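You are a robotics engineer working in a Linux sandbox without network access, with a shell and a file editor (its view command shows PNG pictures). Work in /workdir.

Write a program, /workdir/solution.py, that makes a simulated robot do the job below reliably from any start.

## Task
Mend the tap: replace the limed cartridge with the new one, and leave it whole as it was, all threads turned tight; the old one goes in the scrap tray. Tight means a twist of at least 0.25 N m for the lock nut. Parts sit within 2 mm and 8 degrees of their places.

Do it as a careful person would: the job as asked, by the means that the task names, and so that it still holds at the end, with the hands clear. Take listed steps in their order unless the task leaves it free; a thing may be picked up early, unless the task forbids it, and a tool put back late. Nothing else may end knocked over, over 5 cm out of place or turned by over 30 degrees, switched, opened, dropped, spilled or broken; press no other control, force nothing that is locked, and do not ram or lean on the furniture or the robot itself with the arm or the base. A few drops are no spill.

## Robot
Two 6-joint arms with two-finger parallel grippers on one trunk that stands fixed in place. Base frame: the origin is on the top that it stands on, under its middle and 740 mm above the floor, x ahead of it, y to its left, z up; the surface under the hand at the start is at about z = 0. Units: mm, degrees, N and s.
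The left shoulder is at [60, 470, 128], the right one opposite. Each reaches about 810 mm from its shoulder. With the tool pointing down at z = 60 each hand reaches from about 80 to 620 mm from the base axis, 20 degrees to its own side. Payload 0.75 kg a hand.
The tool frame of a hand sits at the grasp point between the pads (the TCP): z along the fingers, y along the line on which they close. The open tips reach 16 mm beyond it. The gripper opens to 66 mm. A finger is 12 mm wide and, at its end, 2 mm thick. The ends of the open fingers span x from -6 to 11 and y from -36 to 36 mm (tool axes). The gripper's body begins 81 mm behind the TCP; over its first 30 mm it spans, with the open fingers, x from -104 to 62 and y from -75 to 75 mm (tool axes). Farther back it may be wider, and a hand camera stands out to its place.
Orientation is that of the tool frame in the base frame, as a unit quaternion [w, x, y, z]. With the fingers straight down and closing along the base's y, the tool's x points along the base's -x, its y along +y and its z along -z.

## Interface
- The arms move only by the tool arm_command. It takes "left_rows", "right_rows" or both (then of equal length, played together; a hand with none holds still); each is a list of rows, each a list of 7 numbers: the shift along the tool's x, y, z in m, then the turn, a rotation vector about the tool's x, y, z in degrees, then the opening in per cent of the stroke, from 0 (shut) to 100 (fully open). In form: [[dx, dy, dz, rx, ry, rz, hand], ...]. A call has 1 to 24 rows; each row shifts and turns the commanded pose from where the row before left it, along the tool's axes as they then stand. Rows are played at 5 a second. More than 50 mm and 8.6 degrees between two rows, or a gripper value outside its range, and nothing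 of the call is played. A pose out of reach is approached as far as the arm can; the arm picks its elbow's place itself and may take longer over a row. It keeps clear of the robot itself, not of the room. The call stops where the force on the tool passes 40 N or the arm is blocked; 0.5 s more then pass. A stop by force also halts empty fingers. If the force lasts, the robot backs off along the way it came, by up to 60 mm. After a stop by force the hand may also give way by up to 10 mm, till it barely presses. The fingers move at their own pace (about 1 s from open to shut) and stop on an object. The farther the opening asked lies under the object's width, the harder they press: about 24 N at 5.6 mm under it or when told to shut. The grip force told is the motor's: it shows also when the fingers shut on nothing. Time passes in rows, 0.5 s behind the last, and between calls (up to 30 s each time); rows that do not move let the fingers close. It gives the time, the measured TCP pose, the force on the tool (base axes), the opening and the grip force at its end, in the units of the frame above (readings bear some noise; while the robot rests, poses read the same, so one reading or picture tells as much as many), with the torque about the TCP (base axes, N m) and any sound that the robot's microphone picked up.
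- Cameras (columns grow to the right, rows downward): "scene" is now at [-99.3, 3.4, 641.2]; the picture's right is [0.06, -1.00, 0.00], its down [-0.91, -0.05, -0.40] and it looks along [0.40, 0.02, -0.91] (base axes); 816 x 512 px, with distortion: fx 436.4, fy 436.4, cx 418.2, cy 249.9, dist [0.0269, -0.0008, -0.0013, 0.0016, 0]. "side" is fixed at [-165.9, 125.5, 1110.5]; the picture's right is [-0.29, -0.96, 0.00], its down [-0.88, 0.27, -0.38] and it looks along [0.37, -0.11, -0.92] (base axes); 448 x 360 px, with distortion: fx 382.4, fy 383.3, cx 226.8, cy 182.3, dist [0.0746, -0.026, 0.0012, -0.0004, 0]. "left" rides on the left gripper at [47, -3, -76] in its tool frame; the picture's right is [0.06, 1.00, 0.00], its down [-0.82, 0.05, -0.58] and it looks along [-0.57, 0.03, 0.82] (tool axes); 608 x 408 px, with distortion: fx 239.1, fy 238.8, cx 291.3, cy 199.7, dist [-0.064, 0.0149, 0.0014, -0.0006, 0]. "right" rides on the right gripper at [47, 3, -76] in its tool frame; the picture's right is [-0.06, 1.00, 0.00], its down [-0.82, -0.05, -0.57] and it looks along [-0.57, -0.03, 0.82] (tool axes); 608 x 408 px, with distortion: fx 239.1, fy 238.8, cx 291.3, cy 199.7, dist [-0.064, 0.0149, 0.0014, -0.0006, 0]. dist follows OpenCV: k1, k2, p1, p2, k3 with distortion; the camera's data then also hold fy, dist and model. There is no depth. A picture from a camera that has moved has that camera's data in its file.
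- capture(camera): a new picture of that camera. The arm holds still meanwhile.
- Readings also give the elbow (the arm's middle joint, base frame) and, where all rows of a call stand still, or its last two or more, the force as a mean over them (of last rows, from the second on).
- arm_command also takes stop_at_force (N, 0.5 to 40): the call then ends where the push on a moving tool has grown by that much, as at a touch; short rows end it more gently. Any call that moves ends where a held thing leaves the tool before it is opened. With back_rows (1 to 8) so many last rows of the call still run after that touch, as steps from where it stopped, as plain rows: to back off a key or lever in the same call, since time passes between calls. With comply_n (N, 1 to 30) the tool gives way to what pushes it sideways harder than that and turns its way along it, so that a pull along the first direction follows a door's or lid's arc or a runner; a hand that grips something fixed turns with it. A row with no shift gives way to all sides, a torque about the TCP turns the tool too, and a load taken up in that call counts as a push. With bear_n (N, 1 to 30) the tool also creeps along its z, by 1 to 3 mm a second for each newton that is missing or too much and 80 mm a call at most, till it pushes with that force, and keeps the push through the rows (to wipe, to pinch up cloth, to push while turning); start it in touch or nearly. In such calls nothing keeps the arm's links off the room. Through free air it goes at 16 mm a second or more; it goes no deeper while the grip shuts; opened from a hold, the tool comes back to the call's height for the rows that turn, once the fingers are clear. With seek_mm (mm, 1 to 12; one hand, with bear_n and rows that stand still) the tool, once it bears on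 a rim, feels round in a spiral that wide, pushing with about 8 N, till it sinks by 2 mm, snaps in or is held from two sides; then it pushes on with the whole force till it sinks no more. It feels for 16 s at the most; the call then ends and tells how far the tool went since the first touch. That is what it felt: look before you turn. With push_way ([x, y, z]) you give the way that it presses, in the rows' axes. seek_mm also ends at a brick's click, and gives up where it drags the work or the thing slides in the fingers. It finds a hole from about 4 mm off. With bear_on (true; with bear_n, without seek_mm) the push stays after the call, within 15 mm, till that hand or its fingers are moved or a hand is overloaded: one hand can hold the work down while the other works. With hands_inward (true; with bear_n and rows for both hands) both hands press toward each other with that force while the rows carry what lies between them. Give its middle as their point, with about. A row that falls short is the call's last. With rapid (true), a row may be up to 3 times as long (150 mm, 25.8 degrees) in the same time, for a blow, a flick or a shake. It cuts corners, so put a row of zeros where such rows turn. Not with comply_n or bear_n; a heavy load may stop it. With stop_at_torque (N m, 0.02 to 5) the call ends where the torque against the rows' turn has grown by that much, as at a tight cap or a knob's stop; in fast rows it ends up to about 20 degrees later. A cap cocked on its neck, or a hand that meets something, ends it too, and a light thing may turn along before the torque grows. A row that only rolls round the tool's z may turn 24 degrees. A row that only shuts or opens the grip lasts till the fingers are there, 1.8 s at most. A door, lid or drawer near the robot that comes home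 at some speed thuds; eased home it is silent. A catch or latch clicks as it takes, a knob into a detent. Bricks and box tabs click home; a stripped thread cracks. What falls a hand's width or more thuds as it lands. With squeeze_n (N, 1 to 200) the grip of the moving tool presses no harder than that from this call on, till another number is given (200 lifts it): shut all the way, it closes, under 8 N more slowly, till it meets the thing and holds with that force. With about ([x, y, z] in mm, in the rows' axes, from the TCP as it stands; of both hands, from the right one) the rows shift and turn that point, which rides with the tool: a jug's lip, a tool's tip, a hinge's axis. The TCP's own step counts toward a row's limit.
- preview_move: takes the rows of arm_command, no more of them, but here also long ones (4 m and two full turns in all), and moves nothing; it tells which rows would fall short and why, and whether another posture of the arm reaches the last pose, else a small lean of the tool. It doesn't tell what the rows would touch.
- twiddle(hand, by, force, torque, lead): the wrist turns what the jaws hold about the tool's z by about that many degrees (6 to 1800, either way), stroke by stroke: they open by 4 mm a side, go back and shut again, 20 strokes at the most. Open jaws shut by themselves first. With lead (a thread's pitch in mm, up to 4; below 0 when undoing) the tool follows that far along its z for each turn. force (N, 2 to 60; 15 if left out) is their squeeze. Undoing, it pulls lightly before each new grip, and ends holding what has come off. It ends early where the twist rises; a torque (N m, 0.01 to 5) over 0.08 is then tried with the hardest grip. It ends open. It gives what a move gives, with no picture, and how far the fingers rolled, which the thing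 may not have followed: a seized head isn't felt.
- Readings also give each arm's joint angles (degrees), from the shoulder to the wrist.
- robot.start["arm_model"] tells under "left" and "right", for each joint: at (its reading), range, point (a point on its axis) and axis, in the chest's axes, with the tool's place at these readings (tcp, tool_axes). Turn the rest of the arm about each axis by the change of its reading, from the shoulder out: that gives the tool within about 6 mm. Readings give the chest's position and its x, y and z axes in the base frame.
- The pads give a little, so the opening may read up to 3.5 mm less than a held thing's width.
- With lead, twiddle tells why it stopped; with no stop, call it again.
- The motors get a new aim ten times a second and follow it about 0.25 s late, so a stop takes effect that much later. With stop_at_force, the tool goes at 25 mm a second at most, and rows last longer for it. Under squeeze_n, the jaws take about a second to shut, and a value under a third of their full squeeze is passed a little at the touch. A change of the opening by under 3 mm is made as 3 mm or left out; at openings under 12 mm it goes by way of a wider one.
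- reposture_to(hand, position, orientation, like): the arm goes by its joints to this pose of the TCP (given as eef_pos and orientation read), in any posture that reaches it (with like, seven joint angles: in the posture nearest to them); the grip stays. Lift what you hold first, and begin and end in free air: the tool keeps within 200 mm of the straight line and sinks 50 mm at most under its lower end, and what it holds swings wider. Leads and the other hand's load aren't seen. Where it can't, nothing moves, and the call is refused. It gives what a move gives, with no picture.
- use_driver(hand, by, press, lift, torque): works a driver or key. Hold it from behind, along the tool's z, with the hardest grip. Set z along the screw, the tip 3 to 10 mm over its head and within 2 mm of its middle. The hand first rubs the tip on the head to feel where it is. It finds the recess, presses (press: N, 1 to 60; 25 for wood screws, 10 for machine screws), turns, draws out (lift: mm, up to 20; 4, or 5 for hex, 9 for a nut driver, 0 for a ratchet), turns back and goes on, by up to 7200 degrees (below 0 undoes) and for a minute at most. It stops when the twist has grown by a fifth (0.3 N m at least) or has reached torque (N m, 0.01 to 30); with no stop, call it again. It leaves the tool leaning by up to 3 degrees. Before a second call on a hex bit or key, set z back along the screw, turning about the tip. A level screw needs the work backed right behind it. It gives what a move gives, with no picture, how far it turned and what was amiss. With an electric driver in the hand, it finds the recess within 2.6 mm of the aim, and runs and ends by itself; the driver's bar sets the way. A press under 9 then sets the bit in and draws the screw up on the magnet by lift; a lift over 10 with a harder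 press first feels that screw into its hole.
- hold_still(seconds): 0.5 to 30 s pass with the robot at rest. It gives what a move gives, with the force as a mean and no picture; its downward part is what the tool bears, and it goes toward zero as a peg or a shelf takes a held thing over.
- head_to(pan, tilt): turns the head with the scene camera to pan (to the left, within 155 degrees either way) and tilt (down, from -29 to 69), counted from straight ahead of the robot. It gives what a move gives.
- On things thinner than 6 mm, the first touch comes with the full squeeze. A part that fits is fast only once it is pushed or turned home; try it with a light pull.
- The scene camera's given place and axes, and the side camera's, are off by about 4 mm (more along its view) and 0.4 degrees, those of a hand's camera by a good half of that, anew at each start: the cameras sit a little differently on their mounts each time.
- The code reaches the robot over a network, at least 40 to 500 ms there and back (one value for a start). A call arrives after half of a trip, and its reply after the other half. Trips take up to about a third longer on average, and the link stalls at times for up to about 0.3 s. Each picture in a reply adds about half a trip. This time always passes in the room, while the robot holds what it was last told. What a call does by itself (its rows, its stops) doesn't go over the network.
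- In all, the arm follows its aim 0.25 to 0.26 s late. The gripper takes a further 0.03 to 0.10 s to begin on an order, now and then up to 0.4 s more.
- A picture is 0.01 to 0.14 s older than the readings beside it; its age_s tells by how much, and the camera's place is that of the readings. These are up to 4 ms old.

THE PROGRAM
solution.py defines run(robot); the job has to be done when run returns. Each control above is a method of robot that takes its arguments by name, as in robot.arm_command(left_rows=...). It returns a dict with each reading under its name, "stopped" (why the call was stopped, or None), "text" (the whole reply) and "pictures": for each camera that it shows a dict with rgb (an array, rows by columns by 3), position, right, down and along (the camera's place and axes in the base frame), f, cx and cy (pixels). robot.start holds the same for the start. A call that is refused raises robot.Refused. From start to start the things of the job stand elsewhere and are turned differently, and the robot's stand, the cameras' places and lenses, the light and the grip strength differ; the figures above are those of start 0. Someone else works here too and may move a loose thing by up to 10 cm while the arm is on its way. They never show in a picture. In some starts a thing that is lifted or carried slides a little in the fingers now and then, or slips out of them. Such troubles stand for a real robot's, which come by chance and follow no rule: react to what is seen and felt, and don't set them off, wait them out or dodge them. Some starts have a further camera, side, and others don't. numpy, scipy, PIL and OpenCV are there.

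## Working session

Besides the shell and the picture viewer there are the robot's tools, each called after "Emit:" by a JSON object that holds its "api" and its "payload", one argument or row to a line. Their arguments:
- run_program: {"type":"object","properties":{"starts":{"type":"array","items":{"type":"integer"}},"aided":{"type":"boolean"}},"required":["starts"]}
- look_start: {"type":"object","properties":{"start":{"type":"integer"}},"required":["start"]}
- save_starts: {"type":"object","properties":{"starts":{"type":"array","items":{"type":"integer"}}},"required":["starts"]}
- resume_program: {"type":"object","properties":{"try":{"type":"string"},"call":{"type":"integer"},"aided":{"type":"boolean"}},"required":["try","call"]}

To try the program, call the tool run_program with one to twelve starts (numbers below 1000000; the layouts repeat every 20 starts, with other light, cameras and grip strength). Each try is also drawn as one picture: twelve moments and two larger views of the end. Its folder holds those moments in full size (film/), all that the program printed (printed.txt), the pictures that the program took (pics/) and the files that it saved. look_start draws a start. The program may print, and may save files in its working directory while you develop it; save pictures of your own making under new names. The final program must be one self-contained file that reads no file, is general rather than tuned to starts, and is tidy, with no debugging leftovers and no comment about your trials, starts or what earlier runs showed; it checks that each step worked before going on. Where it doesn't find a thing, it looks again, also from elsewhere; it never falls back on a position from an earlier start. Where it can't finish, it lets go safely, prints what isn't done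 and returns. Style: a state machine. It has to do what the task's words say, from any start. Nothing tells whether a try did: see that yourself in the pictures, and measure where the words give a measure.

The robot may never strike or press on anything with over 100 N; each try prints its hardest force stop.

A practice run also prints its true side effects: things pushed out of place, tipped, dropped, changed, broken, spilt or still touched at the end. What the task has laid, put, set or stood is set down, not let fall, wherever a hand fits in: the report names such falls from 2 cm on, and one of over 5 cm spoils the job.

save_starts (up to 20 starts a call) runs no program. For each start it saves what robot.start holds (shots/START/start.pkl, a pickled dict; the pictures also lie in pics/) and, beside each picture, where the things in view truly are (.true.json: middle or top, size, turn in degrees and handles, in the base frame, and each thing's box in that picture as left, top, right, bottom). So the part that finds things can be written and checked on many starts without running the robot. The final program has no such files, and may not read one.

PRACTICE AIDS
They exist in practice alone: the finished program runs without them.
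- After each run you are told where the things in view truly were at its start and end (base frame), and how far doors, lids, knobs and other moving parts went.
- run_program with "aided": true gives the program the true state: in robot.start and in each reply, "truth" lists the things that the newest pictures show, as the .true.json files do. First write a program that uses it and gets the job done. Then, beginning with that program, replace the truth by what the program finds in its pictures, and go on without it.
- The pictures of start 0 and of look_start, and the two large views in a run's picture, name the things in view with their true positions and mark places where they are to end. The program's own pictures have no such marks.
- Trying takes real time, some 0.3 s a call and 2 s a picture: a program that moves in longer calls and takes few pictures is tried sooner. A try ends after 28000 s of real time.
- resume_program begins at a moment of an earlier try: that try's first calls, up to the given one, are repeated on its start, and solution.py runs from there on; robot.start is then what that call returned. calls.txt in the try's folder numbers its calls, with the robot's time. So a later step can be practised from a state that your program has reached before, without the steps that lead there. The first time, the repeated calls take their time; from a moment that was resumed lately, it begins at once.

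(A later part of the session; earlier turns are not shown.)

```bash
cd /workdir && cat src/b_view.py tail_dev.py header.txt build.py lg.sh ed1.py x_high.py x_sab.py
```

```text
# ---------------------------------------------------------------- pictures


class View:
    """A picture with its lens and the camera's pose."""

    def __init__(self, picture, pose=None):
        self.lens = np.array([[picture["f"], 0, picture["cx"]],
                              [0, picture.get("fy", picture["f"]), picture["cy"]], [0, 0, 1.0]])
        self.dist = np.asarray(picture.get("dist", np.zeros(5)), float)
        told = squared_up(np.c_[picture["right"], picture["down"], picture["along"]])
        self.pose = frame(picture["position"], told) if pose is None else pose
        rgb = np.asarray(picture["rgb"], np.float32)
        self.height, self.width = rgb.shape[:2]
        self.rgb = rgb / self._cast(rgb)
        self.red, self.green, self.blue = (np.ascontiguousarray(self.rgb[..., i]) for i in range(3))
        self.grey = self.rgb.mean(2)
        self.blueness = (self.blue - self.red) / (self.blue + self.red + 20)
        self.vividness = (self.blue - self.green) / (self.blue + self.green + 20) * (self.blueness > 0.25)
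        self.redness = (self.red - np.maximum(self.green, self.blue)) / (self.red + self.green + 20)
        self.free = np.ones(self.grey.shape, np.uint8)
        self._slopes = {}

    @staticmethod
    def _cast(rgb):
        """The colour of the grey table, scaled to a mean of one."""
        pixels = rgb[::4, ::4].reshape(-1, 3)
        level = pixels.mean(1, keepdims=True)
        tints = (pixels / (level + 1))[(level[:, 0] > 45) & (level[:, 0] < 235)]
        cast = np.ones(3, np.float32)
        for width in (0.3, 0.15, 0.08):
            near = tints[np.abs(tints - cast).max(1) < width]
            if len(near) > 200:
                cast = np.median(near, 0)
        return cast / cast.mean()

    def slopes(self, sigma):
        """The colours' gradients along columns and rows, on a scale where shadows weigh like light."""
        if sigma not in self._slopes:
            soft = blurred(np.sqrt(self.rgb + 4), sigma)
            self._slopes[sigma] = cv2.Sobel(soft, -1, 1, 0, scale=1 / 8), cv2.Sobel(soft, -1, 0, 1, scale=1 / 8)
        return self._slopes[sigma]

    def project(self, points, pose=None):
        pose = self.pose if pose is None else pose
        local = (np.asarray(points, float) - pose[:3, 3]) @ pose[:3, :3]
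        depth = np.maximum(local[..., 2], 1.0)
        x, y = np.clip(local[..., 0] / depth, -3, 3), np.clip(local[..., 1] / depth, -3, 3)
        k1, k2, p1, p2, k3 = self.dist
        r = x * x + y * y
        scale = 1 + r * (k1 + r * (k2 + r * k3))
        u = x * scale + 2 * p1 * x * y + p2 * (r + 2 * x * x)
        v = y * scale + p1 * (r + 2 * y * y) + 2 * p2 * x * y
        return np.stack([self.lens[0, 0] * u + self.lens[0, 2], self.lens[1, 1] * v + self.lens[1, 2]], -1)

    def on_level(self, pixels, z, pose):
        """Where the pixels' rays meet the level z."""
        flat = cv2.undistortPointsIter(np.asarray(pixels, float).reshape(-1, 1, 2), self.lens, self.dist,
                                       None, None, (3, 30, 1e-8))[:, 0]
        rays, eye = np.c_[flat, np.ones(len(flat))] @ pose[:3, :3].T, pose[:3, 3]
        return eye + rays * ((z - eye[2]) / np.minimum(rays[:, 2], -1e-3))[:, None]

    def inside(self, pixels, margin=4):
        u, v = pixels[..., 0], pixels[..., 1]
        return (u > margin) & (v > margin) & (u < self.width - 1 - margin) & (v < self.height - 1 - margin)

    def hide_fingers(self, mount, opening):
        for side in (-1, 1):
            points = [tip + way * up for tip, way in finger_lines(side, opening) for up in range(-1, 80, 10)]
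            cv2.fillConvexPoly(self.free, cv2.convexHull(self.project(points, mount).astype(np.int32)), 0)
        self.free = cv2.erode(self.free, np.ones((7, 7)))

    def shows(self, pixels):
        """Which pixels are in the picture and not behind a finger."""
        return self.inside(pixels, 1) & (sample(self.free, pixels) > 0)


def sample(image, pixels):
    return map_coordinates(image, [pixels[..., 1], pixels[..., 0]], order=1, mode="nearest")


def blurred(image, sigma):
    return cv2.GaussianBlur(np.asarray(image, np.float32), (0, 0), sigma)


def across_outline(view, camera, points, tangents):
    """The pixels of outline points and the directions across the outline."""
    pixels = view.project(points, camera)
    along = view.project(points + tangents, camera) - pixels
    return pixels, np.stack([along[..., 1], -along[..., 0]], -1) / (norm(along, axis=-1)[..., None] + 1e-9)


def edge_errors(view, camera, edges):
    points, pixels, across = edges
    return ((view.project(points, camera) - pixels) * across).sum(1)


def tempered(errors, scale):
    """Errors whose squares grow ever more slowly beyond the scale, so that stray edges count for little."""
    return np.sign(errors) * scale * np.sqrt(np.log1p((errors / scale) ** 2))


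def finger_lines(side, opening):
    """The far and the near edge of a finger as its hand's camera sees it: each one's tip and way (tool frame)."""
    return (np.array([[-1.65, side * opening / 2, 16], [-0.167, 0, -1]]),
            np.array([[8.69, side * (opening / 2 + 0.78), 16], [0.254, 0.241 * side, -1]]))


def finger_edges(view, mount, opening, reach):
    """Look across the fingers' expected outline for the step from black: (points, pixels, normals)."""
    points, tangents = [], []
    for side in (-1, 1):
        far, near = finger_lines(side, opening)
        end = np.array([[0, side * opening / 2, 16.36], [1, 0, 0]])
        for (tip, way), steps, sense in ((far, range(3, 58, 3), -side), (near, range(3, 36, 2), side),
                                         (end, range(6), side)):
            points += [tip + way * step for step in steps]
            tangents += [way * sense] * len(steps)
    points = np.array(points)
    start, across = across_outline(view, mount, points, np.array(tangents))
    steps = np.arange(-reach - 3, reach + 1.01, 0.25)
    grey = sample(view.grey, start[:, None] + steps[None, :, None] * across[:, None])
    rise = gaussian_filter1d(grey, 3, axis=1, order=1)[:, 8:]
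    peaks = (rise[:, 1:-1] > rise[:, :-2]) & (rise[:, 1:-1] >= rise[:, 2:]) & (rise[:, 1:-1] > 1)
    k = (peaks * rise[:, 1:-1] / (np.maximum.accumulate(grey, 1)[:, 1:-9] + 10)).argmax(1)
    good = peaks.any(1)
    return points[good], (start + steps[k + 9, None] * across)[good], across[good]


PLATE_HALF = (50.0, 65.0)
PLATE_TOP = 5.0


def plate_outline(eye, count=30):
    """Points on the plate's outline as seen from the eye, with outward normals (tap's frame)."""
    points, normals = [], []
    for axis, side in ((0, 1), (0, -1), (1, 1), (1, -1)):
        edge, normal = np.zeros((count, 3)), np.zeros((count, 3))
        edge[:, axis] = side * PLATE_HALF[axis]
        edge[:, 1 - axis] = np.linspace(-1, 1, count) * (PLATE_HALF[1 - axis] - 4)
        edge[:, 2] = 0.0 if side * eye[axis] > PLATE_HALF[axis] else PLATE_TOP
        normal[:, axis] = side
        points.append(edge)
        normals.append(normal)
    return np.vstack(points), np.vstack(normals)


def plate_edges(view, camera, reach):
    """Look across the expected outline for the step from blue to table: (points, pixels, normals)."""
    points, normals = plate_outline(camera[:3, 3])
    start = view.project(points, camera)
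    along = view.project(points + np.cross(normals, UP), camera) - start
    across = np.c_[along[:, 1], -along[:, 0]] / (norm(along, axis=1)[:, None] + 1e-9)
    across *= np.sign(((view.project(points + normals, camera) - start) * across).sum(1))[:, None]
    steps = np.arange(-reach - 4, reach + 4.01, 0.25)
    line = start[:, None] + steps[None, :, None] * across[:, None]
    rise = gaussian_filter1d(np.sqrt(sample(view.red, line) + 10), 3, axis=1, order=1)
    blue = gaussian_filter1d(sample(view.blueness, line), 2, axis=1)
    score = rise * (np.roll(blue, 10, 1) > 0.15) * (np.roll(blue, -10, 1) < 0.1)
    score[:, :16] = score[:, -16:] = 0
    row, k = np.arange(len(start)), score.argmax(1).clip(16, len(steps) - 17)
    before, peak, after = rise[row, k - 1], rise[row, k], rise[row, k + 1]
    offset = steps[k] + 0.25 * (before - after) / (2 * (before - 2 * peak + after) - 1e-9)
    pixels = start + offset[:, None] * across
    good = (score[row, k] > 0.04) & (peak >= before) & (peak >= after) & view.inside(pixels)
    return points[good], pixels[good], across[good]


def track_plate(view, camera, search):
    """The plate's edges, found within `search` pixels of where the camera (tap's frame) expects them."""
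    points, normals = plate_outline(camera[:3, 3])
    blue = blurred(view.blueness > 0.15, 1.5)
    span = np.arange(-search, search + 1, 2.0)
    shifts = np.stack(np.meshgrid(span, span), -1).reshape(-1, 1, 2)
    best = -np.inf, camera
    for yaw in (-6, -3, 0, 3, 6):
        trial = turned((0, 0, 0), yaw) @ camera
        scores = sum(weight * sample(blue, view.project(points + out * normals, trial) + shifts).sum(1)
                     for out, weight in ((-3, 1.0), (3, -1.0), (12, -0.5)))
        if scores.max() > best[0]:
            centre = view.project([0.0, 0.0, 0.0], trial) + shifts[scores.argmax(), 0]
            best = scores.max(), shifted(trial, -view.on_level(centre, 0.0, trial)[0])
    camera = best[1]
    change = np.zeros(6)
    for reach in (8, 4, 2):
        edges = plate_edges(view, nudge(change) @ camera, reach)
        if len(edges[0]) < 15:
            return None
        change = least_squares(
            lambda x: np.r_[tempered(edge_errors(view, nudge(x) @ camera, edges), 0.5), x[:3] / 20, x[3:] / 6], change).x
    camera = nudge(change) @ camera
    good = np.abs(edge_errors(view, camera, edges)) < 0.8
    return (tuple(part[good] for part in edges), camera) if good.sum() >= 25 else None



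# ================================================================ development harness
import pickle, time, traceback, os
np.set_printoptions(suppress=True, linewidth=220, precision=2)
_out = None
def log(*a):
    global _out
    if _out is None: _out = open('out.txt', 'w')
    print(*a, file=_out, flush=True)
USUAL = ('stopped','text','time','truth','pictures','chest position','chest axes','head pan, tilt','arm_model')
class Spy:
    def __init__(s, r, n=0): s.r = r; s.n = n; s.start = r.start; s.Refused = r.Refused; s.truth = {}; s.last = r.start
    def __getattr__(s, k):
        f = getattr(s.r, k)
        def g(**a):
            s.n += 1; r = f(**a); s.last = r
            for t in r.get('truth') or []: s.truth[t['name']] = t
            return r
        return g
JOB = None
def rel(p):
    return p if JOB is None or JOB.axis is None else p - JOB.axis[:3, 3]
def pp(T, absolute=False):
    if T is None: return None
    return f"{(T[:3,3] if absolute else rel(T[:3,3])).round(1)}{np.degrees(T[:2,2]).round(1)} y{yaw_of(T):.1f}".replace('  ',' ').replace('  ',' ').replace('[ ','[').replace(' ]',']')
_send = Hand.send
def send(h, rows, **o):
    try:
        return _send(h, rows, **o)
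    finally:
        ex = {k: v for k, v in h.reply.items() if k not in USUAL and not k.startswith(('left_', 'right_')) and 'joints allow' not in k}
        oo = ' '.join(f"{k.replace('stop_at_','s')}={v:g}" for k, v in o.items() if np.isscalar(v))
        log(f" [{h.robot.n}] {h.side[0]}{len(rows)} {oo} {pp(h.pose)} F={h.force.round(0).astype(int)} Mz={h.moment[2]} w={h.width}", (h.reply['stopped'] or '').replace('stopped in ','STOP ')[:60], str(ex or '')[:200])
Hand.send = send
_look = Hand.look
def look(h):
    v = _look(h); r = h.robot.last; pic = r['pictures'][h.side]; n = h.robot.n
    pickle.dump(dict(pic=pic, pose=v.pose, tool=h.pose, mount=h.mount, q=h.q, width=h.width, truth=r.get('truth'), axis=JOB.axis, side=h.side), open(f'snap_{n:03d}.pkl', 'wb'))
    cv2.imwrite(f'snap_{n:03d}.png', pic['rgb'][:, :, ::-1]); v.n = n
    log(f"  [{n}] LOOK", *[f"{t['name']}={rel(np.array(t.get('centre', t.get('top')))).round(1)}/{t.get('yaw')}" for t in r.get('truth') or [] if JOB.plan and t['name'].replace('tap ', '') == JOB.part.name.replace('new ', '')])
    return v
Hand.look = look
def spy_on(name, tell):
    f = globals()[name]
    def g(*a, **k):
        r = f(*a, **k); log('     ', name, tell(f, a, k, r))
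        if name.startswith('sight_') and hasattr(a[0], 'n'):
            with open('sights.pkl', 'ab') as o: pickle.dump((name, a[0].n, a[1], a[2].name, a[3:], k, r), o)
        return r
    globals()[name] = g
spy_on('sight_dots', lambda f, a, k, r: f"{a[2].name}: {pp(r, a[1] is not a[0].pose)}")
spy_on('sight_round', lambda f, a, k, r: f"{a[2].name}: {pp(r, a[1] is not a[0].pose)} {getattr(sight_round, 'info', '')}")
spy_on('sight_cartridge', lambda f, a, k, r: f"{a[2].name}: {pp(r, a[1] is not a[0].pose)} {getattr(sight_cartridge, 'info', '')}")
spy_on('find_tray', lambda f, a, k, r: pp(r))
spy_on('find_blue_cartridge', lambda f, a, k, r: f"{None if r is None else rel(r)} {getattr(find_blue_cartridge, 'score', '')}")
spy_on("calibrate", lambda f, a, k, r: f"{len(a[1])} {r[0]:.2f} {pp(r[3], True)} off={r[1]}")
def checkpoint(job):
    spy = job.robot
    job.robot = None; job.__dict__.pop('look_round', None)
    for h in job.hands: h.robot = None
    scene, job.scene = job.scene, None
    pickle.dump((spy.n, job), open(f'ck_{spy.n:03d}.pkl', 'wb'))
    job.robot, job.scene = spy, scene
    for h in job.hands: h.robot = spy
def traced(name):
    f = getattr(Job, name)
    def g(job, *a):
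        log(f"== {name} {job.part.name if job.plan else ''} (call {job.robot.n}, t={job.hand.reply['time']:.0f})")
        if name in CHECKPOINTS and job.plan: job.resume_at = name; checkpoint(job)
        try:
            return f(job, *a)
        except Exception as e:
            log('!! TROUBLE', type(e).__name__, e)
            if not isinstance(e, Trouble): log(traceback.format_exc())
            raise
    setattr(Job, name, g)
CHECKPOINTS = ('recover', 'pull', 'unscrew', 'fetch', 'scrap', 'fit', 'tighten', 'right_up')
for name in CHECKPOINTS + ('park', 'after_slip', 'search_tap', 'check_tray', 'inspect', 'look_round', 'survey', 'finish', 'give_up'):
    if hasattr(Job, name): traced(name)
Job.g = lambda s: None
class Loader(pickle.Unpickler):
    def find_class(s, m, n):
        return globals()[n] if n in ('Job', 'Hand', 'Part', 'Table', 'Kinematics', 'View') else super().find_class(m, n)
def run(robot):
    global JOB
    import sys, types
    if __name__ not in sys.modules or not hasattr(sys.modules[__name__], 'Job'):
        m = types.ModuleType(__name__); m.__dict__.update(globals()); sys.modules[__name__] = m
    if RESUME:
        n, JOB = Loader(open(RESUME, 'rb')).load(); JOB.robot = Spy(robot, n)
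        for h in JOB.hands: h.robot = JOB.robot
        for a, b in zip(JOB.parts, tap_parts()):
            for k, v in vars(b).items():
                if k not in ('place', 'pose', 'held') and (not hasattr(a, k) or k in ('shape','cap','grip','catch','seat','width','dots')): setattr(a, k, v)
        JOB.look_round = getattr(JOB, JOB.resume_at)
        EXTRA(JOB)
    else:
        JOB = Job(Spy(robot))
    JOB.run()
def EXTRA(job): pass
"""Mend the tap: take it apart, scrap the limed cartridge, put the new one in and build the tap up again."""
"""build.py final | dev [checkpoint] [extra.py]"""
import sys,glob,os
src=open('/workdir/header.txt').read()+''.join(open(f).read() for f in sorted(glob.glob('/workdir/src/*.py')))
if sys.argv[1]=='dev':
    ck=os.path.abspath(sys.argv[2]) if len(sys.argv)>2 and sys.argv[2]!='-' else None
    src+=open('/workdir/tail_dev.py').read()+f'RESUME = {ck!r}\n'
    if len(sys.argv)>3: src+=open(sys.argv[3]).read()
compile(src,'solution.py','exec')
open('/workdir/solution.py','w').write(src)
#!/bin/bash
# lg.sh run start [pattern-from] [lines]: brief log
if [ -z "$2" ]; then for f in /workdir/runs/$1_*/out.txt; do echo "## $f"; grep -a '^==\|^!!' $f | sed 's/== //g;s/(call //g;s/, t=.*//;s/pressure //;s/ cover//;s/lock //;s/ cartridge//;s/TROUBLE Trouble//' | cut -c1-90 | tr '\n' ';' ; echo; done
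else awk -v p="$3" '$0 ~ p {f=1} f' /workdir/runs/$1_start$2/out.txt | head -${4:-60} | cut -c1-${5:-175}; fi
import re
def sub(path, old, new, count=1):
    s = open(path).read()
    assert s.count(old) >= 1, (path, old)
    assert count != 1 or s.count(old) == 1, (path, old, s.count(old))
    open(path, 'w').write(s.replace(old, new))
H, J, P, T = 'src/c_hand.py', 'src/f_job.py', 'src/d_parts.py', 'src/e_table.py'
# drop experiments from carrying height, while the hand moves
import random
class Done(BaseException): pass
HIGH = dict(rng=None, on=False, done=set())
_send2 = Hand.send
def send2(h, rows, **o):
    if HIGH['on'] and len(rows) > 3:
        HIGH['on'] = False
        k = max(2, int(len(rows) * HIGH['rng'].uniform(0.45, 0.9))); w = 100 * min(66, h.width + 5) / 66
        h.read(h.robot.arm_command(**{f'{h.side}_rows': [[*map(float, r), 0.0 if i < k else w] for i, r in enumerate(rows[:k + 3])]}))
        h.lead = h.felt_lead(); log('!! DROP', h.load.name, pp(h.pose))
        raise Slip('dropped')
    return _send2(h, rows, **o)
Hand.send = send2
_travel = Hand.travel
def travel(h, goal):
    if HIGH['rng'] is None: HIGH['rng'] = random.Random(int(goal[0, 3] * 1000))
    if h.load is not None and h.load.name not in HIGH['done'] and norm((goal - h.pose)[:2, 3]) > 70:
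        h.rise(); HIGH['on'] = True; HIGH['done'].add(h.load.name)
    return _travel(h, goal)
Hand.travel = travel
_choose = Job.choose
def choose(job):
    if 'limed cartridge' in HIGH['done'] and job.part is job.old: job.plan.pop(0)
    if 'new cartridge' in HIGH['done'] or (job.part is job.new and job.failures > 1): return job.photos
    return _choose(job)
def photos(job):
    for h in job.hands: job.stand_aside(h)
    job.robot.hold_still(seconds=3)
    r = job.robot.capture(camera='scene'); cv2.imwrite('scene_end.png', r['pictures']['scene']['rgb'][:, :, ::-1])
    pickle.dump(r['pictures']['scene'], open('scene_end.pkl', 'wb'))
    truth = {t['name']: t for t in r['truth']}
    for name in ('tap lever', 'dome cover', 'lock nut', 'pressure ring', 'limed cartridge', 'cartridge'):
        t = truth.get(name); job.hand = job.worker; job.hand.grip(STROKE)
        if t is None: log('FELL', name, 'unseen'); continue
        try: v = job.hover(np.array(t['centre']) * [1, 1, 0] - [4, 0, 0], 180)
        except Trouble: v = None
        log('FELL', name, t['centre'], t['yaw'], None if v is None else v.n)
    raise Done
Job.choose, Job.photos = choose, photos
_run = run
def run(robot):
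    try: _run(robot)
    except Done: pass
# saboteur: lets parts go now and then at a low height, to practise the recovery
import random
SAB = dict(rng=None, armed=None, count={})
_close = Job.close_on
def close_on(job, part, pose):
    _close(job, part, pose)
    if SAB['rng'] is None: SAB['rng'] = random.Random(int(job.axis[0, 3] * 1000) + SEED)
    rng = SAB['rng']; SAB['armed'] = None
    caller = traceback.extract_stack()[-2].name
    if caller == 'regrip_nut': return
    key = (part.name, job.plan[0][1])
    if SAB['count'].get(key, 0) == 0 and rng.random() < CHANCE:
        when = rng.choice(['up', 'down'])
        if part is job.lever and job.plan[0][1] == 'tap': when = 'up'
        if part is job.old and when == 'down' and not LYING: when = 'up'
        SAB['armed'] = (part, when, job.hand.position[2], rng.uniform(15, 24) if when == 'up' else rng.uniform(18, 30)); SAB['count'][key] = 1
Job.close_on = close_on
_move = Hand.move
def move(h, *goals, **o):
    a = SAB['armed']
    if a and h.load is a[0]:
        part, when, z0, d = a; g = goals[-1]; stop = None
        if when == 'up' and g[2, 3] > z0 + d - 3 and part.name == 'lever' and z0 > 100: stop = z0 + 13
        elif when == 'up' and g[2, 3] > z0 + d - 3: stop = z0 + d
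        if when == 'down' and g[2, 3] < h.position[2] - 5:
            floor = part.catch if norm((g - JOB.axis)[:2, 3]) < 20 else 0
            if (g @ part.held)[2, 3] < floor + d: stop = g[2, 3] + floor + d - (g @ part.held)[2, 3]
        if stop is not None:
            SAB['armed'] = None
            _move(h, at_height(g, stop), step=8)
            log('!! SABOTAGE', part.name, when, round(d))
            w = 100 * min(66, h.width + 4) / 66
            h.robot.arm_command(**{f'{h.side}_rows': [[0] * 6 + [w], [0] * 7]})
            h.read(h.robot.last)
            if h.width > 0.85 * h.clasp: log('!! caught again', h.width)
            else: raise Slip('sabotage')
    return _move(h, *goals, **o)
Hand.move = move
CHANCE, SEED, LYING = 0.45, 0, False
```

```bash
cd /workdir && sed -i "s#glob.glob('/workdir/src/\*.py')#glob.glob('/workdir/'+os.environ.get('SRC','src')+'/*.py')#" build.py && SRC=src_v6 python3 build.py final && wc solution.py && grep -n "open(\|pickle" solution.py | head
```

```text
 1692 10174 81339 solution.py
```

Emit:
{"api": "run_program", "payload": {
  "starts": [101,104,106,108,111,112,113,114,115,116,118,119]
}}

```text
start 101: the program ran to its end; ended at 744 s after 447 calls; force stops 0; side effects: none; picture: runs/051_start101/film.png
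truly, at the start (base frame, mm): cartridge middle [276.0, 255.0, 40.0], turned -128.0 degrees; dome cover middle [238.0, 120.0, 95.0], turned -90.0 degrees; tap lever middle [204.0, 120.0, 132.0], turned -90.0 degrees; scrap tray top [247.0, -105.0, 4.0], turned -116.0 degrees; toilet roll middle [418.0, -500.0, 49.0], turned -11.0 degrees; leaflet middle [469.0, 132.0, 133.0], turned -85.0 degrees; airer arm middle [498.0, -220.0, 6.0], turned 6.0 degrees
truly, at the end (base frame, mm): cartridge middle [238.0, 120.0, 93.0], turned -89.0 degrees; dome cover middle [238.0, 120.0, 95.0], turned -91.0 degrees; tap lever middle [204.0, 119.0, 132.0], turned -89.0 degrees; limed cartridge middle [248.0, -105.0, 44.0], turned -92.0 degrees; scrap tray top [247.0, -105.0, 4.0], turned -116.0 degrees; toilet roll middle [418.0, -500.0, 49.0], turned -11.0 degrees; airer arm middle [498.0, -220.0, 6.0], turned 6.0 degrees; leaflet middle [469.0, 132.0, 133.0], turned -85.0 degrees
The lever is on the table.
The dome cover is on the table.
The lock nut is on the table.
The pressure ring is on the table.
The limed cartridge is in the tray.
The new cartridge is on the tap.
The pressure ring is on the tap.
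The lock nut is on the tap.
The dome cover is on the tap.
The lever is on the tap.
The tap is mended.

start 104: the program ran to its end; ended at 877 s after 469 calls; force stops 0; side effects: none; picture: runs/051_start104/film.png
truly, at the start (base frame, mm): cartridge middle [414.0, 127.0, 40.0], turned 58.0 degrees; dome cover middle [338.0, 20.0, 95.0], turned -90.0 degrees; tap lever middle [304.0, 20.0, 132.0], turned -90.0 degrees; scrap tray top [236.0, -158.0, 4.0], turned -121.0 degrees; scrap tray middle [236.0, -158.0, 15.0], turned -121.0 degrees; leaflet middle [606.0, 2.0, 133.0], turned -101.0 degrees
truly, at the end (base frame, mm): cartridge middle [338.0, 20.0, 93.0], turned -92.0 degrees; dome cover middle [338.0, 20.0, 95.0], turned -90.0 degrees; tap lever middle [304.0, 21.0, 132.0], turned -92.0 degrees; limed cartridge middle [244.0, -161.0, 44.0], turned -87.0 degrees; scrap tray top [236.0, -158.0, 4.0], turned -121.0 degrees; toilet roll middle [518.0, -600.0, 49.0], turned -11.0 degrees; scrap tray middle [236.0, -158.0, 15.0], turned -121.0 degrees; airer arm middle [598.0, -320.0, 6.0], turned 6.0 degrees
The lever is on the table.
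The dome cover is on the table.
The lock nut is on the table.
The pressure ring is on the table.
The limed cartridge is in the tray.
The new cartridge is on the tap.
The pressure ring is on the tap.
The lock nut is on the tap.
The dome cover is on the tap.
The lever is on the tap.
The tap is mended.

start 106: the program ran to its end; ended at 802 s after 462 calls; force stops 0; side effects: none; picture: runs/051_start106/film.png
truly, at the start (base frame, mm): cartridge middle [94.0, 196.0, 40.0], turned -95.0 degrees; dome cover middle [188.0, 70.0, 95.0], turned -90.0 degrees; tap lever middle [154.0, 70.0, 132.0], turned -90.0 degrees; scrap tray top [91.0, -208.0, 4.0], turned -79.0 degrees; toilet roll middle [368.0, -550.0, 49.0], turned -11.0 degrees; leaflet middle [424.0, -1.0, 133.0], turned -81.0 degrees; airer arm middle [448.0, -270.0, 6.0], turned 6.0 degrees
truly, at the end (base frame, mm): cartridge middle [188.0, 70.0, 93.0], turned -93.0 degrees; dome cover middle [188.0, 70.0, 95.0], turned -90.0 degrees; tap lever middle [154.0, 71.0, 133.0], turned -91.0 degrees; limed cartridge middle [101.0, -203.0, 44.0], turned -94.0 degrees; scrap tray top [91.0, -208.0, 4.0], turned -79.0 degrees; toilet roll middle [368.0, -550.0, 49.0], turned -11.0 degrees; airer arm middle [448.0, -270.0, 6.0], turned 6.0 degrees; scrap tray middle [91.0, -208.0, 15.0], turned -79.0 degrees
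The lever is on the table.
The dome cover is on the table.
The lock nut is on the table.
The pressure ring is on the table.
The limed cartridge is in the tray.
The new cartridge is on the tap.
The pressure ring is on the tap.
The lock nut is on the tap.
The dome cover is on the tap.
The lever is on the tap.
The tap is mended.

start 108: the program ran to its end; ended at 791 s after 458 calls; force stops 0; side effects: none; picture: runs/051_start108/film.png
truly, at the start (base frame, mm): cartridge middle [293.0, 163.0, 40.0], turned 29.0 degrees; dome cover middle [188.0, 70.0, 95.0], turned -90.0 degrees; tap lever middle [154.0, 70.0, 132.0], turned -90.0 degrees; scrap tray top [21.0, -180.0, 4.0], turned -129.0 degrees; leaflet middle [443.0, 102.0, 133.0], turned -90.0 degrees; toilet roll middle [368.0, -550.0, 49.0], turned -11.0 degrees; airer arm middle [448.0, -270.0, 6.0], turned 6.0 degrees
truly, at the end (base frame, mm): cartridge middle [188.0, 70.0, 93.0], turned -90.0 degrees; dome cover middle [187.0, 70.0, 95.0], turned -90.0 degrees; tap lever middle [154.0, 70.0, 132.0], turned -90.0 degrees; limed cartridge middle [18.0, -165.0, 44.0], turned -85.0 degrees; scrap tray top [21.0, -180.0, 4.0], turned -129.0 degrees; toilet roll middle [368.0, -550.0, 49.0], turned -11.0 degrees; airer arm middle [448.0, -270.0, 6.0], turned 6.0 degrees; leaflet middle [443.0, 102.0, 133.0], turned -90.0 degrees
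The lever is on the table.
The dome cover is on the table.
The lock nut is on the table.
The pressure ring is on the table.
The limed cartridge is in the tray.
The new cartridge is on the tap.
The pressure ring is on the tap.
The lock nut is on the tap.
The dome cover is on the tap.
The lever is on the tap.
The tap is mended.

start 111: the program ran to its end; ended at 888 s after 480 calls; force stops 0; side effects: none; picture: runs/051_start111/film.png
truly, at the start (base frame, mm): cartridge middle [344.0, 105.0, 40.0], turned -157.0 degrees; dome cover middle [338.0, 20.0, 95.0], turned -90.0 degrees; tap lever middle [304.0, 20.0, 132.0], turned -90.0 degrees; scrap tray top [277.0, -183.0, 4.0], turned -122.0 degrees; scrap tray middle [277.0, -183.0, 15.0], turned -122.0 degrees; leaflet middle [545.0, 4.0, 133.0], turned -72.0 degrees
truly, at the end (base frame, mm): cartridge middle [338.0, 20.0, 93.0], turned -91.0 degrees; dome cover middle [338.0, 21.0, 95.0], turned -91.0 degrees; tap lever middle [304.0, 21.0, 132.0], turned -91.0 degrees; limed cartridge middle [283.0, -181.0, 44.0], turned -90.0 degrees; scrap tray top [277.0, -183.0, 4.0], turned -122.0 degrees; toilet roll middle [518.0, -600.0, 49.0], turned -11.0 degrees; scrap tray middle [277.0, -183.0, 15.0], turned -122.0 degrees; airer arm middle [598.0, -320.0, 6.0], turned 6.0 degrees
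The lever is on the table.
The dome cover is on the table.
The lock nut is on the table.
The pressure ring is on the table.
The limed cartridge is in the tray.
The new cartridge is on the tap.
The pressure ring is on the tap.
The lock nut is on the tap.
The dome cover is on the tap.
The lever is on the tap.
The tap is mended.

start 112: the program ran to its end; ended at 853 s after 459 calls; force stops 0; side effects: none; picture: runs/051_start112/film.png
truly, at the start (base frame, mm): cartridge middle [82.0, 215.0, 40.0], turned 89.0 degrees; dome cover middle [238.0, 120.0, 95.0], turned -90.0 degrees; tap lever middle [204.0, 120.0, 132.0], turned -90.0 degrees; scrap tray top [168.0, -110.0, 4.0], turned -97.0 degrees; toilet roll middle [418.0, -500.0, 49.0], turned -11.0 degrees; leaflet middle [507.0, 131.0, 133.0], turned -102.0 degrees; airer arm middle [498.0, -220.0, 6.0], turned 6.0 degrees
truly, at the end (base frame, mm): cartridge middle [238.0, 120.0, 93.0], turned -93.0 degrees; dome cover middle [238.0, 119.0, 95.0], turned -90.0 degrees; tap lever middle [204.0, 121.0, 133.0], turned -91.0 degrees; limed cartridge middle [166.0, -115.0, 44.0], turned -95.0 degrees; scrap tray top [168.0, -110.0, 4.0], turned -97.0 degrees; toilet roll middle [418.0, -500.0, 49.0], turned -11.0 degrees; airer arm middle [498.0, -220.0, 6.0], turned 6.0 degrees; leaflet middle [507.0, 131.0, 133.0], turned -102.0 degrees
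The lever is on the table.
The dome cover is on the table.
The lock nut is on the table.
The pressure ring is on the table.
The limed cartridge is in the tray.
The new cartridge is on the tap.
The pressure ring is on the tap.
The lock nut is on the tap.
The dome cover is on the tap.
The lever is on the tap.
The tap is mended.

start 113: the program ran to its end; ended at 728 s after 433 calls; force stops 0; side effects: none; picture: runs/051_start113/film.png
truly, at the start (base frame, mm): cartridge middle [221.0, 274.0, 40.0], turned -34.0 degrees; dome cover middle [338.0, 120.0, 95.0], turned -90.0 degrees; tap lever middle [304.0, 120.0, 132.0], turned -90.0 degrees; scrap tray top [172.0, -59.0, 4.0], turned -84.0 degrees; toilet roll middle [518.0, -500.0, 49.0], turned -11.0 degrees; leaflet middle [551.0, 73.0, 133.0], turned -93.0 degrees
truly, at the end (base frame, mm): cartridge middle [338.0, 120.0, 93.0], turned -93.0 degrees; dome cover middle [338.0, 120.0, 95.0], turned -89.0 degrees; tap lever middle [304.0, 120.0, 133.0], turned -90.0 degrees; limed cartridge middle [172.0, -59.0, 44.0], turned -96.0 degrees; scrap tray top [172.0, -59.0, 4.0], turned -84.0 degrees; toilet roll middle [518.0, -500.0, 49.0], turned -11.0 degrees
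The lever is on the table.
The dome cover is on the table.
The lock nut is on the table.
The pressure ring is on the table.
The limed cartridge is in the tray.
The new cartridge is on the tap.
The pressure ring is on the tap.
The lock nut is on the tap.
The dome cover is on the tap.
The lever is on the tap.
The tap is mended.

start 114: the program ran to its end; ended at 795 s after 441 calls; force stops 0; side effects: none; picture: runs/051_start114/film.png
truly, at the start (base frame, mm): cartridge middle [400.0, 49.0, 40.0], turned -55.0 degrees; dome cover middle [338.0, 170.0, 95.0], turned -90.0 degrees; tap lever middle [304.0, 170.0, 132.0], turned -90.0 degrees; scrap tray top [207.0, -9.0, 4.0], turned -116.0 degrees; toilet roll middle [518.0, -450.0, 49.0], turned -11.0 degrees; scrap tray middle [207.0, -9.0, 15.0], turned -116.0 degrees; leaflet middle [589.0, 233.0, 133.0], turned -97.0 degrees
truly, at the end (base frame, mm): cartridge middle [338.0, 170.0, 93.0], turned -89.0 degrees; dome cover middle [338.0, 171.0, 95.0], turned -100.0 degrees; tap lever middle [304.0, 171.0, 133.0], turned -91.0 degrees; limed cartridge middle [210.0, -9.0, 44.0], turned -89.0 degrees; scrap tray top [207.0, -9.0, 4.0], turned -116.0 degrees; toilet roll middle [518.0, -450.0, 49.0], turned -11.0 degrees; leaflet middle [589.0, 233.0, 133.0], turned -97.0 degrees
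The lever is on the table.
The dome cover is on the table.
The lock nut is on the table.
The pressure ring is on the table.
The limed cartridge is in the tray.
The new cartridge is on the tap.
The pressure ring is on the tap.
Setback: the lock nut is no longer where it was.
The lock nut is on the tap.
The dome cover is on the tap.
The lever is on the tap.
The tap is mended.

start 115: the program ran to its end; ended at 783 s after 478 calls; force stops 0; side effects: none; picture: runs/051_start115/film.png
truly, at the start (base frame, mm): cartridge middle [189.0, 105.0, 40.0], turned 149.0 degrees; dome cover middle [238.0, 20.0, 95.0], turned -90.0 degrees; tap lever middle [204.0, 20.0, 132.0], turned -90.0 degrees; scrap tray top [206.0, -158.0, 4.0], turned -127.0 degrees; leaflet middle [477.0, 121.0, 133.0], turned -104.0 degrees; scrap tray middle [206.0, -158.0, 15.0], turned -127.0 degrees; airer arm middle [498.0, -320.0, 6.0], turned 6.0 degrees
truly, at the end (base frame, mm): cartridge middle [238.0, 20.0, 93.0], turned -91.0 degrees; dome cover middle [238.0, 20.0, 95.0], turned -90.0 degrees; tap lever middle [204.0, 21.0, 132.0], turned -90.0 degrees; limed cartridge middle [208.0, -161.0, 44.0], turned -88.0 degrees; scrap tray top [206.0, -158.0, 4.0], turned -127.0 degrees; toilet roll middle [418.0, -600.0, 49.0], turned -11.0 degrees; airer arm middle [498.0, -320.0, 6.0], turned 6.0 degrees; scrap tray middle [206.0, -158.0, 15.0], turned -127.0 degrees; leaflet middle [477.0, 121.0, 133.0], turned -104.0 degrees
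The lever is on the table.
The dome cover is on the table.
The lock nut is on the table.
The pressure ring is on the table.
The limed cartridge is in the tray.
The new cartridge is on the tap.
The pressure ring is on the tap.
The lock nut is on the tap.
The dome cover is on the tap.
The lever is on the tap.
The tap is mended.

start 116: the program ran to its end; ended at 953 s after 469 calls; force stops 0; side effects: none; picture: runs/051_start116/film.png
truly, at the start (base frame, mm): cartridge middle [303.0, 162.0, 40.0], turned 114.0 degrees; dome cover middle [288.0, 20.0, 95.0], turned -90.0 degrees; tap lever middle [254.0, 20.0, 132.0], turned -90.0 degrees; scrap tray top [208.0, -261.0, 4.0], turned -78.0 degrees; scrap tray middle [208.0, -261.0, 15.0], turned -78.0 degrees; leaflet middle [520.0, -36.0, 133.0], turned -111.0 degrees; airer arm middle [548.0, -320.0, 6.0], turned 6.0 degrees
truly, at the end (base frame, mm): cartridge middle [288.0, 20.0, 93.0], turned -91.0 degrees; dome cover middle [287.0, 20.0, 95.0], turned -89.0 degrees; tap lever middle [254.0, 21.0, 132.0], turned -91.0 degrees; limed cartridge middle [210.0, -263.0, 44.0], turned -117.0 degrees; scrap tray top [208.0, -261.0, 4.0], turned -78.0 degrees; toilet roll middle [468.0, -600.0, 49.0], turned -11.0 degrees; scrap tray middle [208.0, -261.0, 15.0], turned -78.0 degrees; airer arm middle [548.0, -320.0, 6.0], turned 6.0 degrees
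The lever is on the table.
The dome cover is on the table.
The lock nut is on the table.
The pressure ring is on the table.
Setback: the limed cartridge slipped.
The limed cartridge is in the tray.
The new cartridge is on the tap.
The pressure ring is on the tap.
The lock nut is on the tap.
The dome cover is on the tap.
The lever is on the tap.
The tap is mended.

start 118: the program ran to its end; ended at 755 s after 468 calls; force stops 0; side effects: none; picture: runs/051_start118/film.png
truly, at the start (base frame, mm): cartridge middle [312.0, 359.0, 40.0], turned -54.0 degrees; dome cover middle [288.0, 220.0, 95.0], turned -90.0 degrees; tap lever middle [254.0, 220.0, 132.0], turned -90.0 degrees; scrap tray top [284.0, -93.0, 4.0], turned -127.0 degrees; toilet roll middle [468.0, -400.0, 49.0], turned -11.0 degrees; leaflet middle [545.0, 284.0, 133.0], turned -75.0 degrees
truly, at the end (base frame, mm): cartridge middle [288.0, 220.0, 93.0], turned -92.0 degrees; dome cover middle [288.0, 220.0, 95.0], turned -90.0 degrees; tap lever middle [254.0, 221.0, 132.0], turned -92.0 degrees; limed cartridge middle [290.0, -91.0, 44.0], turned -90.0 degrees; scrap tray top [284.0, -93.0, 4.0], turned -127.0 degrees; toilet roll middle [468.0, -400.0, 49.0], turned -11.0 degrees; leaflet middle [545.0, 284.0, 133.0], turned -75.0 degrees
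The lever is on the table.
The dome cover is on the table.
The lock nut is on the table.
The pressure ring is on the table.
The limed cartridge is in the tray.
The new cartridge is on the tap.
The pressure ring is on the tap.
The lock nut is on the tap.
The dome cover is on the tap.
Setback: the lever is no longer where it was.
The lever is on the tap.
The tap is mended.

start 119: the program ran to its end; ended at 1013 s after 487 calls; force stops 0; side effects: none; picture: runs/051_start119/film.png
truly, at the start (base frame, mm): cartridge middle [216.0, 109.0, 40.0], turned -117.0 degrees; dome cover middle [288.0, 20.0, 95.0], turned -90.0 degrees; tap lever middle [254.0, 20.0, 132.0], turned -90.0 degrees; scrap tray top [174.0, -204.0, 4.0], turned -102.0 degrees; scrap tray middle [174.0, -204.0, 15.0], turned -102.0 degrees; leaflet middle [571.0, 116.0, 133.0], turned -86.0 degrees; airer arm middle [548.0, -320.0, 6.0], turned 6.0 degrees
truly, at the end (base frame, mm): cartridge middle [288.0, 20.0, 93.0], turned -93.0 degrees; dome cover middle [288.0, 20.0, 95.0], turned -90.0 degrees; tap lever middle [254.0, 20.0, 132.0], turned -91.0 degrees; limed cartridge middle [181.0, -216.0, 44.0], turned -94.0 degrees; scrap tray top [174.0, -203.0, 4.0], turned -102.0 degrees; toilet roll middle [468.0, -600.0, 49.0], turned -11.0 degrees; airer arm middle [548.0, -320.0, 6.0], turned 6.0 degrees; scrap tray middle [174.0, -203.0, 15.0], turned -102.0 degrees
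The lever is on the table.
The dome cover is on the table.
The lock nut is on the table.
The pressure ring is on the table.
The limed cartridge is in the tray.
The new cartridge is on the tap.
The pressure ring is on the tap.
The lock nut is on the tap.
The dome cover is on the tap.
The lever is on the tap.
The tap is mended.
```

```bash
cd /workdir && cp solution.py solution_v6.py && cat t41.py t42.py && ls runs/051_start114 && sed -n 1,5p runs/051_start114/calls.txt | cut -c1-200
```

```text
from sv import *
import re,time
ims=[]
NAME={'tap lever':'lever','cartridge':'new cartridge'}
for d in sorted(glob.glob('runs/050_*')):
    for l in open(d+'/out.txt',errors='ignore'):
        m=re.match(r'FELL (.*) \[(.*)\] (\S+) (\d+)',l)
        if not m or m[1] not in sys.argv[1].split(','): continue
        v=snapv(d,int(m[4])); t=[t for t in v.s['truth'] if t['name']==m[1]][0]; part=PARTS[NAME.get(m[1],m[1])]
        form=[f for f in part.forms if abs(f.tipped-t['tilt'])<40]
        if not form or not form[0].tipped: continue
        form=form[0]; guess=frame(np.array(t['centre'])*[1,1,0]); t0=time.time()
        r=sight(v,v.pose,form,guess,45,2.5); info=(sight_fallen if form.pieces else sight_round).info
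        print(d[14:],m[1],t['tilt'],t['centre'][2],info,None if r is None else (r[:3,3]-guess[:3,3]).round(1),None if r is None else round(tilt_of(r)),'%.1fs'%(time.time()-t0), sorted([round(g[0],2) for g in fallen_guesses(v,inv(guess)@v.pose,form,45)])[::-1][:12:2] if form.pieces else '')
        ims.append(tile(v,v.pose,form,[guess if r is None else r],size=266,txt=f'{d[14:]} {info}',half=62 if 'lever' not in m[1] else 95))
sheet(ims,6)
from sv import *
import re,time,multiprocessing as mp
NAME={'tap lever':'lever','cartridge':'new cartridge'}
def pics(d):
    ns=[n for name,n,cam,pn,a,k,r in sights(d) if 15<a[1]<60 and a[0][2,3]<10] if os.path.exists(d+'/sights.pkl') else []
    ns+=[int(m[1]) for m in re.finditer(r'FELL .* (\d+)\n',open(d+'/out.txt',errors='ignore').read())]
    return sorted(set(ns))[:9]
def one(d):
    res=[]
    for n in pics(d):
        v=snapv(d,n); below=at_height(v.s['tool'],0)[:3,3]
        for t in v.s['truth'] or []:
            part=PARTS.get(NAME.get(t['name'],t['name']))
            if part is None or len(part.forms)<2 or t['centre'][2]>48: continue
            c=np.array(t['centre'])*[1,1,0]
            if norm(c-below)>75: continue
            row=[]
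            for form in part.forms:
                r=sight(v,v.pose,form,frame(c),45 if form.handle or form.cap else 20,2.5)
                if r is None or not (form.dots or looks_like(v,v.pose,form,r)): row.append(None)
                elif form.dots: row.append((9,9))
                else: row.append((round(float(outline_scores(v,v.pose,form,r,np.zeros((1,3)))[0]),2),(sight_fallen.info[0] if form.pieces else sight_round.info[1])))
            res.append((part.name,t['tilt'],row,d[5:],n))
    return res
if __name__=='__main__':
    with mp.Pool(2) as p: R=sum(p.map(one,sorted(glob.glob('runs/049_*')+glob.glob('runs/050_*')+glob.glob('runs/044_*'))),[])
    pickle.dump(R,open('forms.pkl','wb'))
    for name,part in PARTS.items():
        for f in part.forms:
            S=[r for r in R if r[0]==name and abs(r[1]-f.tipped)<40]
            if not S: continue
            print(name,'true',f.tipped,len(S))
            for i,g in enumerate(part.forms):
                A=np.array([r[2][i] for r in S if r[2][i]])
                if len(A): print('    as',g.tipped,len(A),'score',np.percentile(A[:,0],[0,50,100]),'share',np.percentile(A[:,1],[0,50,100]))
            k=part.forms.index(f)
            print('    margins',sorted(round((sum(r[2][k]) if r[2][k] else 0)-max([sum(x) for i,x in enumerate(r[2]) if x and i!=k] or [0]),2) for r in S)[:8])
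calls.txt
film
film.png
pics
printed.txt
solution.py
1 1.7 s arm_command
2 3.4 s hold_still
3 3.6 s capture
4 5.1 s arm_command
5 6.8 s hold_still
```

```bash
cd /workdir && cat t43.py sv.py t40.py; python3 t42.py 2>&1 | tail -50
```

```text
from sv import *
R=pickle.load(open('forms.pkl','rb')); part=PARTS['dome cover']
out={0:[],180:[]}
def light(v,r,form):
    cam=inv(r)@v.pose
    top=np.concatenate([sample(v.grey,v.project(circle(x,form.shape[1][0][1]),cam)) for x in (16,18,20,22)])
    around=sample(v.grey,v.project(circle(part.radius+12,0),cam))
    return np.percentile(top,[30,50,70,90])/np.percentile(around,70)
for name,tilt,row,d,n in R:
    if name=='limed cartridge' and tilt>40 and (row[0] or not row[1]): print(d,n,row)
    if name!='dome cover': continue
    v=snapv('runs/'+d,n); t=[t for t in v.s['truth'] if t['name']==name][0]; form=part.forms[0 if tilt<40 else 2]
    r=sight(v,v.pose,form,frame(np.array(t['centre'])*[1,1,0]),20,2.5); out[form.tipped].append(light(v,r,form))
for d in glob.glob('runs/04[489]_*'):
    for name,n,cam,pn,a,k,r in sights(d):
        if pn=='dome cover' and r is not None and a[1]<15 and a[0][2,3]<10: out.setdefault('near',[]).append(light(snapv(d,n),r,part.forms[0]))
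for k,A in out.items(): print(k,len(A),'\n',np.percentile(A,[0,10,50,100],axis=0))
"""sv.py run start n1 n2 ... : show sightings (crop round the result/guess)"""
from dev import *
import sys
def sights(d):
    out=[]
    with open(d+'/sights.pkl','rb') as f:
        while True:
            try: out.append(pickle.load(f))
            except EOFError: return out
def snapv(d,n):
    s=pickle.load(open(f'{d}/snap_{n:03d}.pkl','rb')); v=View(s['pic'],s['pose']); v.s=s
    v.hide_fingers(s['mount'],s['width'])
    return v
PARTS={p.name:p for p in tap_parts()}
def tile(v,cam,part,poses,size=400,txt='',half=None):
    c=v.project(apply(poses[0],[0,0,part.height/2]),cam); e=norm(v.project(apply(poses[0],circle(part.radius,part.height/2)),cam)-c,axis=1).max()
    h=half or e*1.7; k=size/(2*h); M=np.array([[k,0,size/2-k*c[0]],[0,k,size/2-k*c[1]]])
    im=cv2.warpAffine((255*(np.clip(v.rgb,0,255)/255)**.75).astype(np.uint8)[:,:,::-1],M,(size,size),flags=cv2.INTER_CUBIC)
    for pose,col in zip(poses,[(0,255,0),(0,0,255),(255,255,0)]):
        if pose is None: continue
        loc=inv(pose)@cam
        if part.shape or part.pieces: pts,_,seen=outline(part,loc[:3,3]); pts=pts[seen]
        else: pts=np.vstack([[[0,part.dots[0]/2,part.dots[1]],[0,-part.dots[0]/2,part.dots[1]]],circle(part.radius,0)])
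        for p in v.project(pts,loc): cv2.circle(im,tuple((M@[*p,1]).round().astype(int)),1,col,-1)
    cv2.putText(im,txt,(3,14),0,.5,(0,255,255),1); return im
def sheet(ims,cols=4,out='v/m.png'):
    ims=ims+[0*ims[0]]*(-len(ims)%cols); cv2.imwrite(out,np.vstack([np.hstack(ims[i:i+cols]) for i in range(0,len(ims),cols)]))
if __name__=='__main__':
    d=f'runs/{sys.argv[1]}_start{sys.argv[2]}'; ns=list(map(int,sys.argv[3:])); ims=[]
    for name,n,cam,pn,a,k,r in sights(d):
        if n in ns: ims.append(tile(snapv(d,n),cam,PARTS[pn],[r,None] if r is not None else [a[0],a[0]],txt=f'{n} {pn}'))
    sheet(ims,min(4,len(ims)))
from sv import *
st=pickle.load(open('shots/0/start.pkl','rb'))
class R: start=st
h=Hand(R,'left'); print(h.arm.limits.tolist(), h.arm.shoulder, h.arm.axes.round(2).tolist())
s=snapv('runs/050_start3',176).s
for t in s['truth']: print({k:v for k,v in t.items() if k!='box'})
for r in (240,300,360,420,480,540):
    p=h.arm.shoulder*[1,1,0]+r*unit(-45)+25*UP
    row=''
    for az in range(0,360,30):
        ok=[]
        for lean in (-44,44,70):
            q=h.joints_for(pointing_down(p+70*UP*(lean>50),-45+az,lean)); ok.append('.' if q is None else 'x' if abs(q[5])<160 else 'r')
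        row+=f' {az}:'+''.join(ok)
    print(r,row)
print(pointing_down([0,0,0],0,44)[:3,:3])
lever true 0 36
    as 0 36 score [9. 9. 9.] share [9. 9. 9.]
    as 180 30 score [0.29 0.47 0.59] share [0.57 0.72 0.85]
    margins [16.62, 16.63, 16.63, 16.67, 16.68, 16.7, 16.73, 16.73]
lever true 180 9
    as 180 9 score [0.36 0.43 0.53] share [0.58 0.69 0.82]
    margins [0.98, 1.0, 1.05, 1.11, 1.12, 1.19, 1.21, 1.22]
dome cover true 0 34
    as 0 34 score [0.41 0.58 0.68] share [0.53 0.69 0.87]
    as 90 11 score [0.23 0.32 0.47] share [0.55 0.58 0.73]
    as 180 9 score [0.24 0.33 0.41] share [0.47 0.51 0.71]
    margins [0.16, 0.17, 0.23, 0.28, 0.3, 0.34, 0.37, 0.37]
dome cover true 180 7
    as 0 5 score [0.28 0.35 0.42] share [0.5  0.54 0.59]
    as 90 2 score [0.31 0.32 0.33] share [0.59 0.6  0.62]
    as 180 7 score [0.37 0.39 0.51] share [0.5  0.62 0.78]
    margins [-0.03, 0.01, 0.12, 0.22, 0.25, 0.28, 0.89]
lock nut true 0 38
    as 0 38 score [0.52 0.64 0.69] share [0.5  0.92 0.99]
    as 90 2 score [0.35 0.36 0.38] share [0.57 0.61 0.65]
    as 180 3 score [0.31 0.39 0.4 ] share [0.46 0.49 0.49]
    margins [0.2, 0.36, 0.37, 0.57, 0.81, 1.1, 1.11, 1.15]
lock nut true 90 1
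    as 90 1 score [0.56 0.56 0.56] share [0.95 0.95 0.95]
    margins [1.51]
lock nut true 180 1
    as 0 1 score [0.29 0.29 0.29] share [0.63 0.63 0.63]
    as 180 1 score [0.53 0.53 0.53] share [0.93 0.93 0.93]
    margins [0.54]
limed cartridge true 0 31
    as 0 31 score [9. 9. 9.] share [9. 9. 9.]
    margins [18, 18, 18, 18, 18, 18, 18, 18]
limed cartridge true 90 14
    as 0 1 score [9. 9. 9.] share [9. 9. 9.]
    as 90 12 score [0.48 0.64 0.72] share [0.74 0.82 0.95]
    margins [-16.33, 0, 0, 1.26, 1.31, 1.33, 1.42, 1.44]
new cartridge true 0 33
    as 0 33 score [9. 9. 9.] share [9. 9. 9.]
    margins [18, 18, 18, 18, 18, 18, 18, 18]
new cartridge true 90 16
    as 90 16 score [0.49 0.56 0.64] share [0.67 0.77 0.87]
    margins [1.16, 1.18, 1.21, 1.21, 1.23, 1.3, 1.3, 1.31]
```

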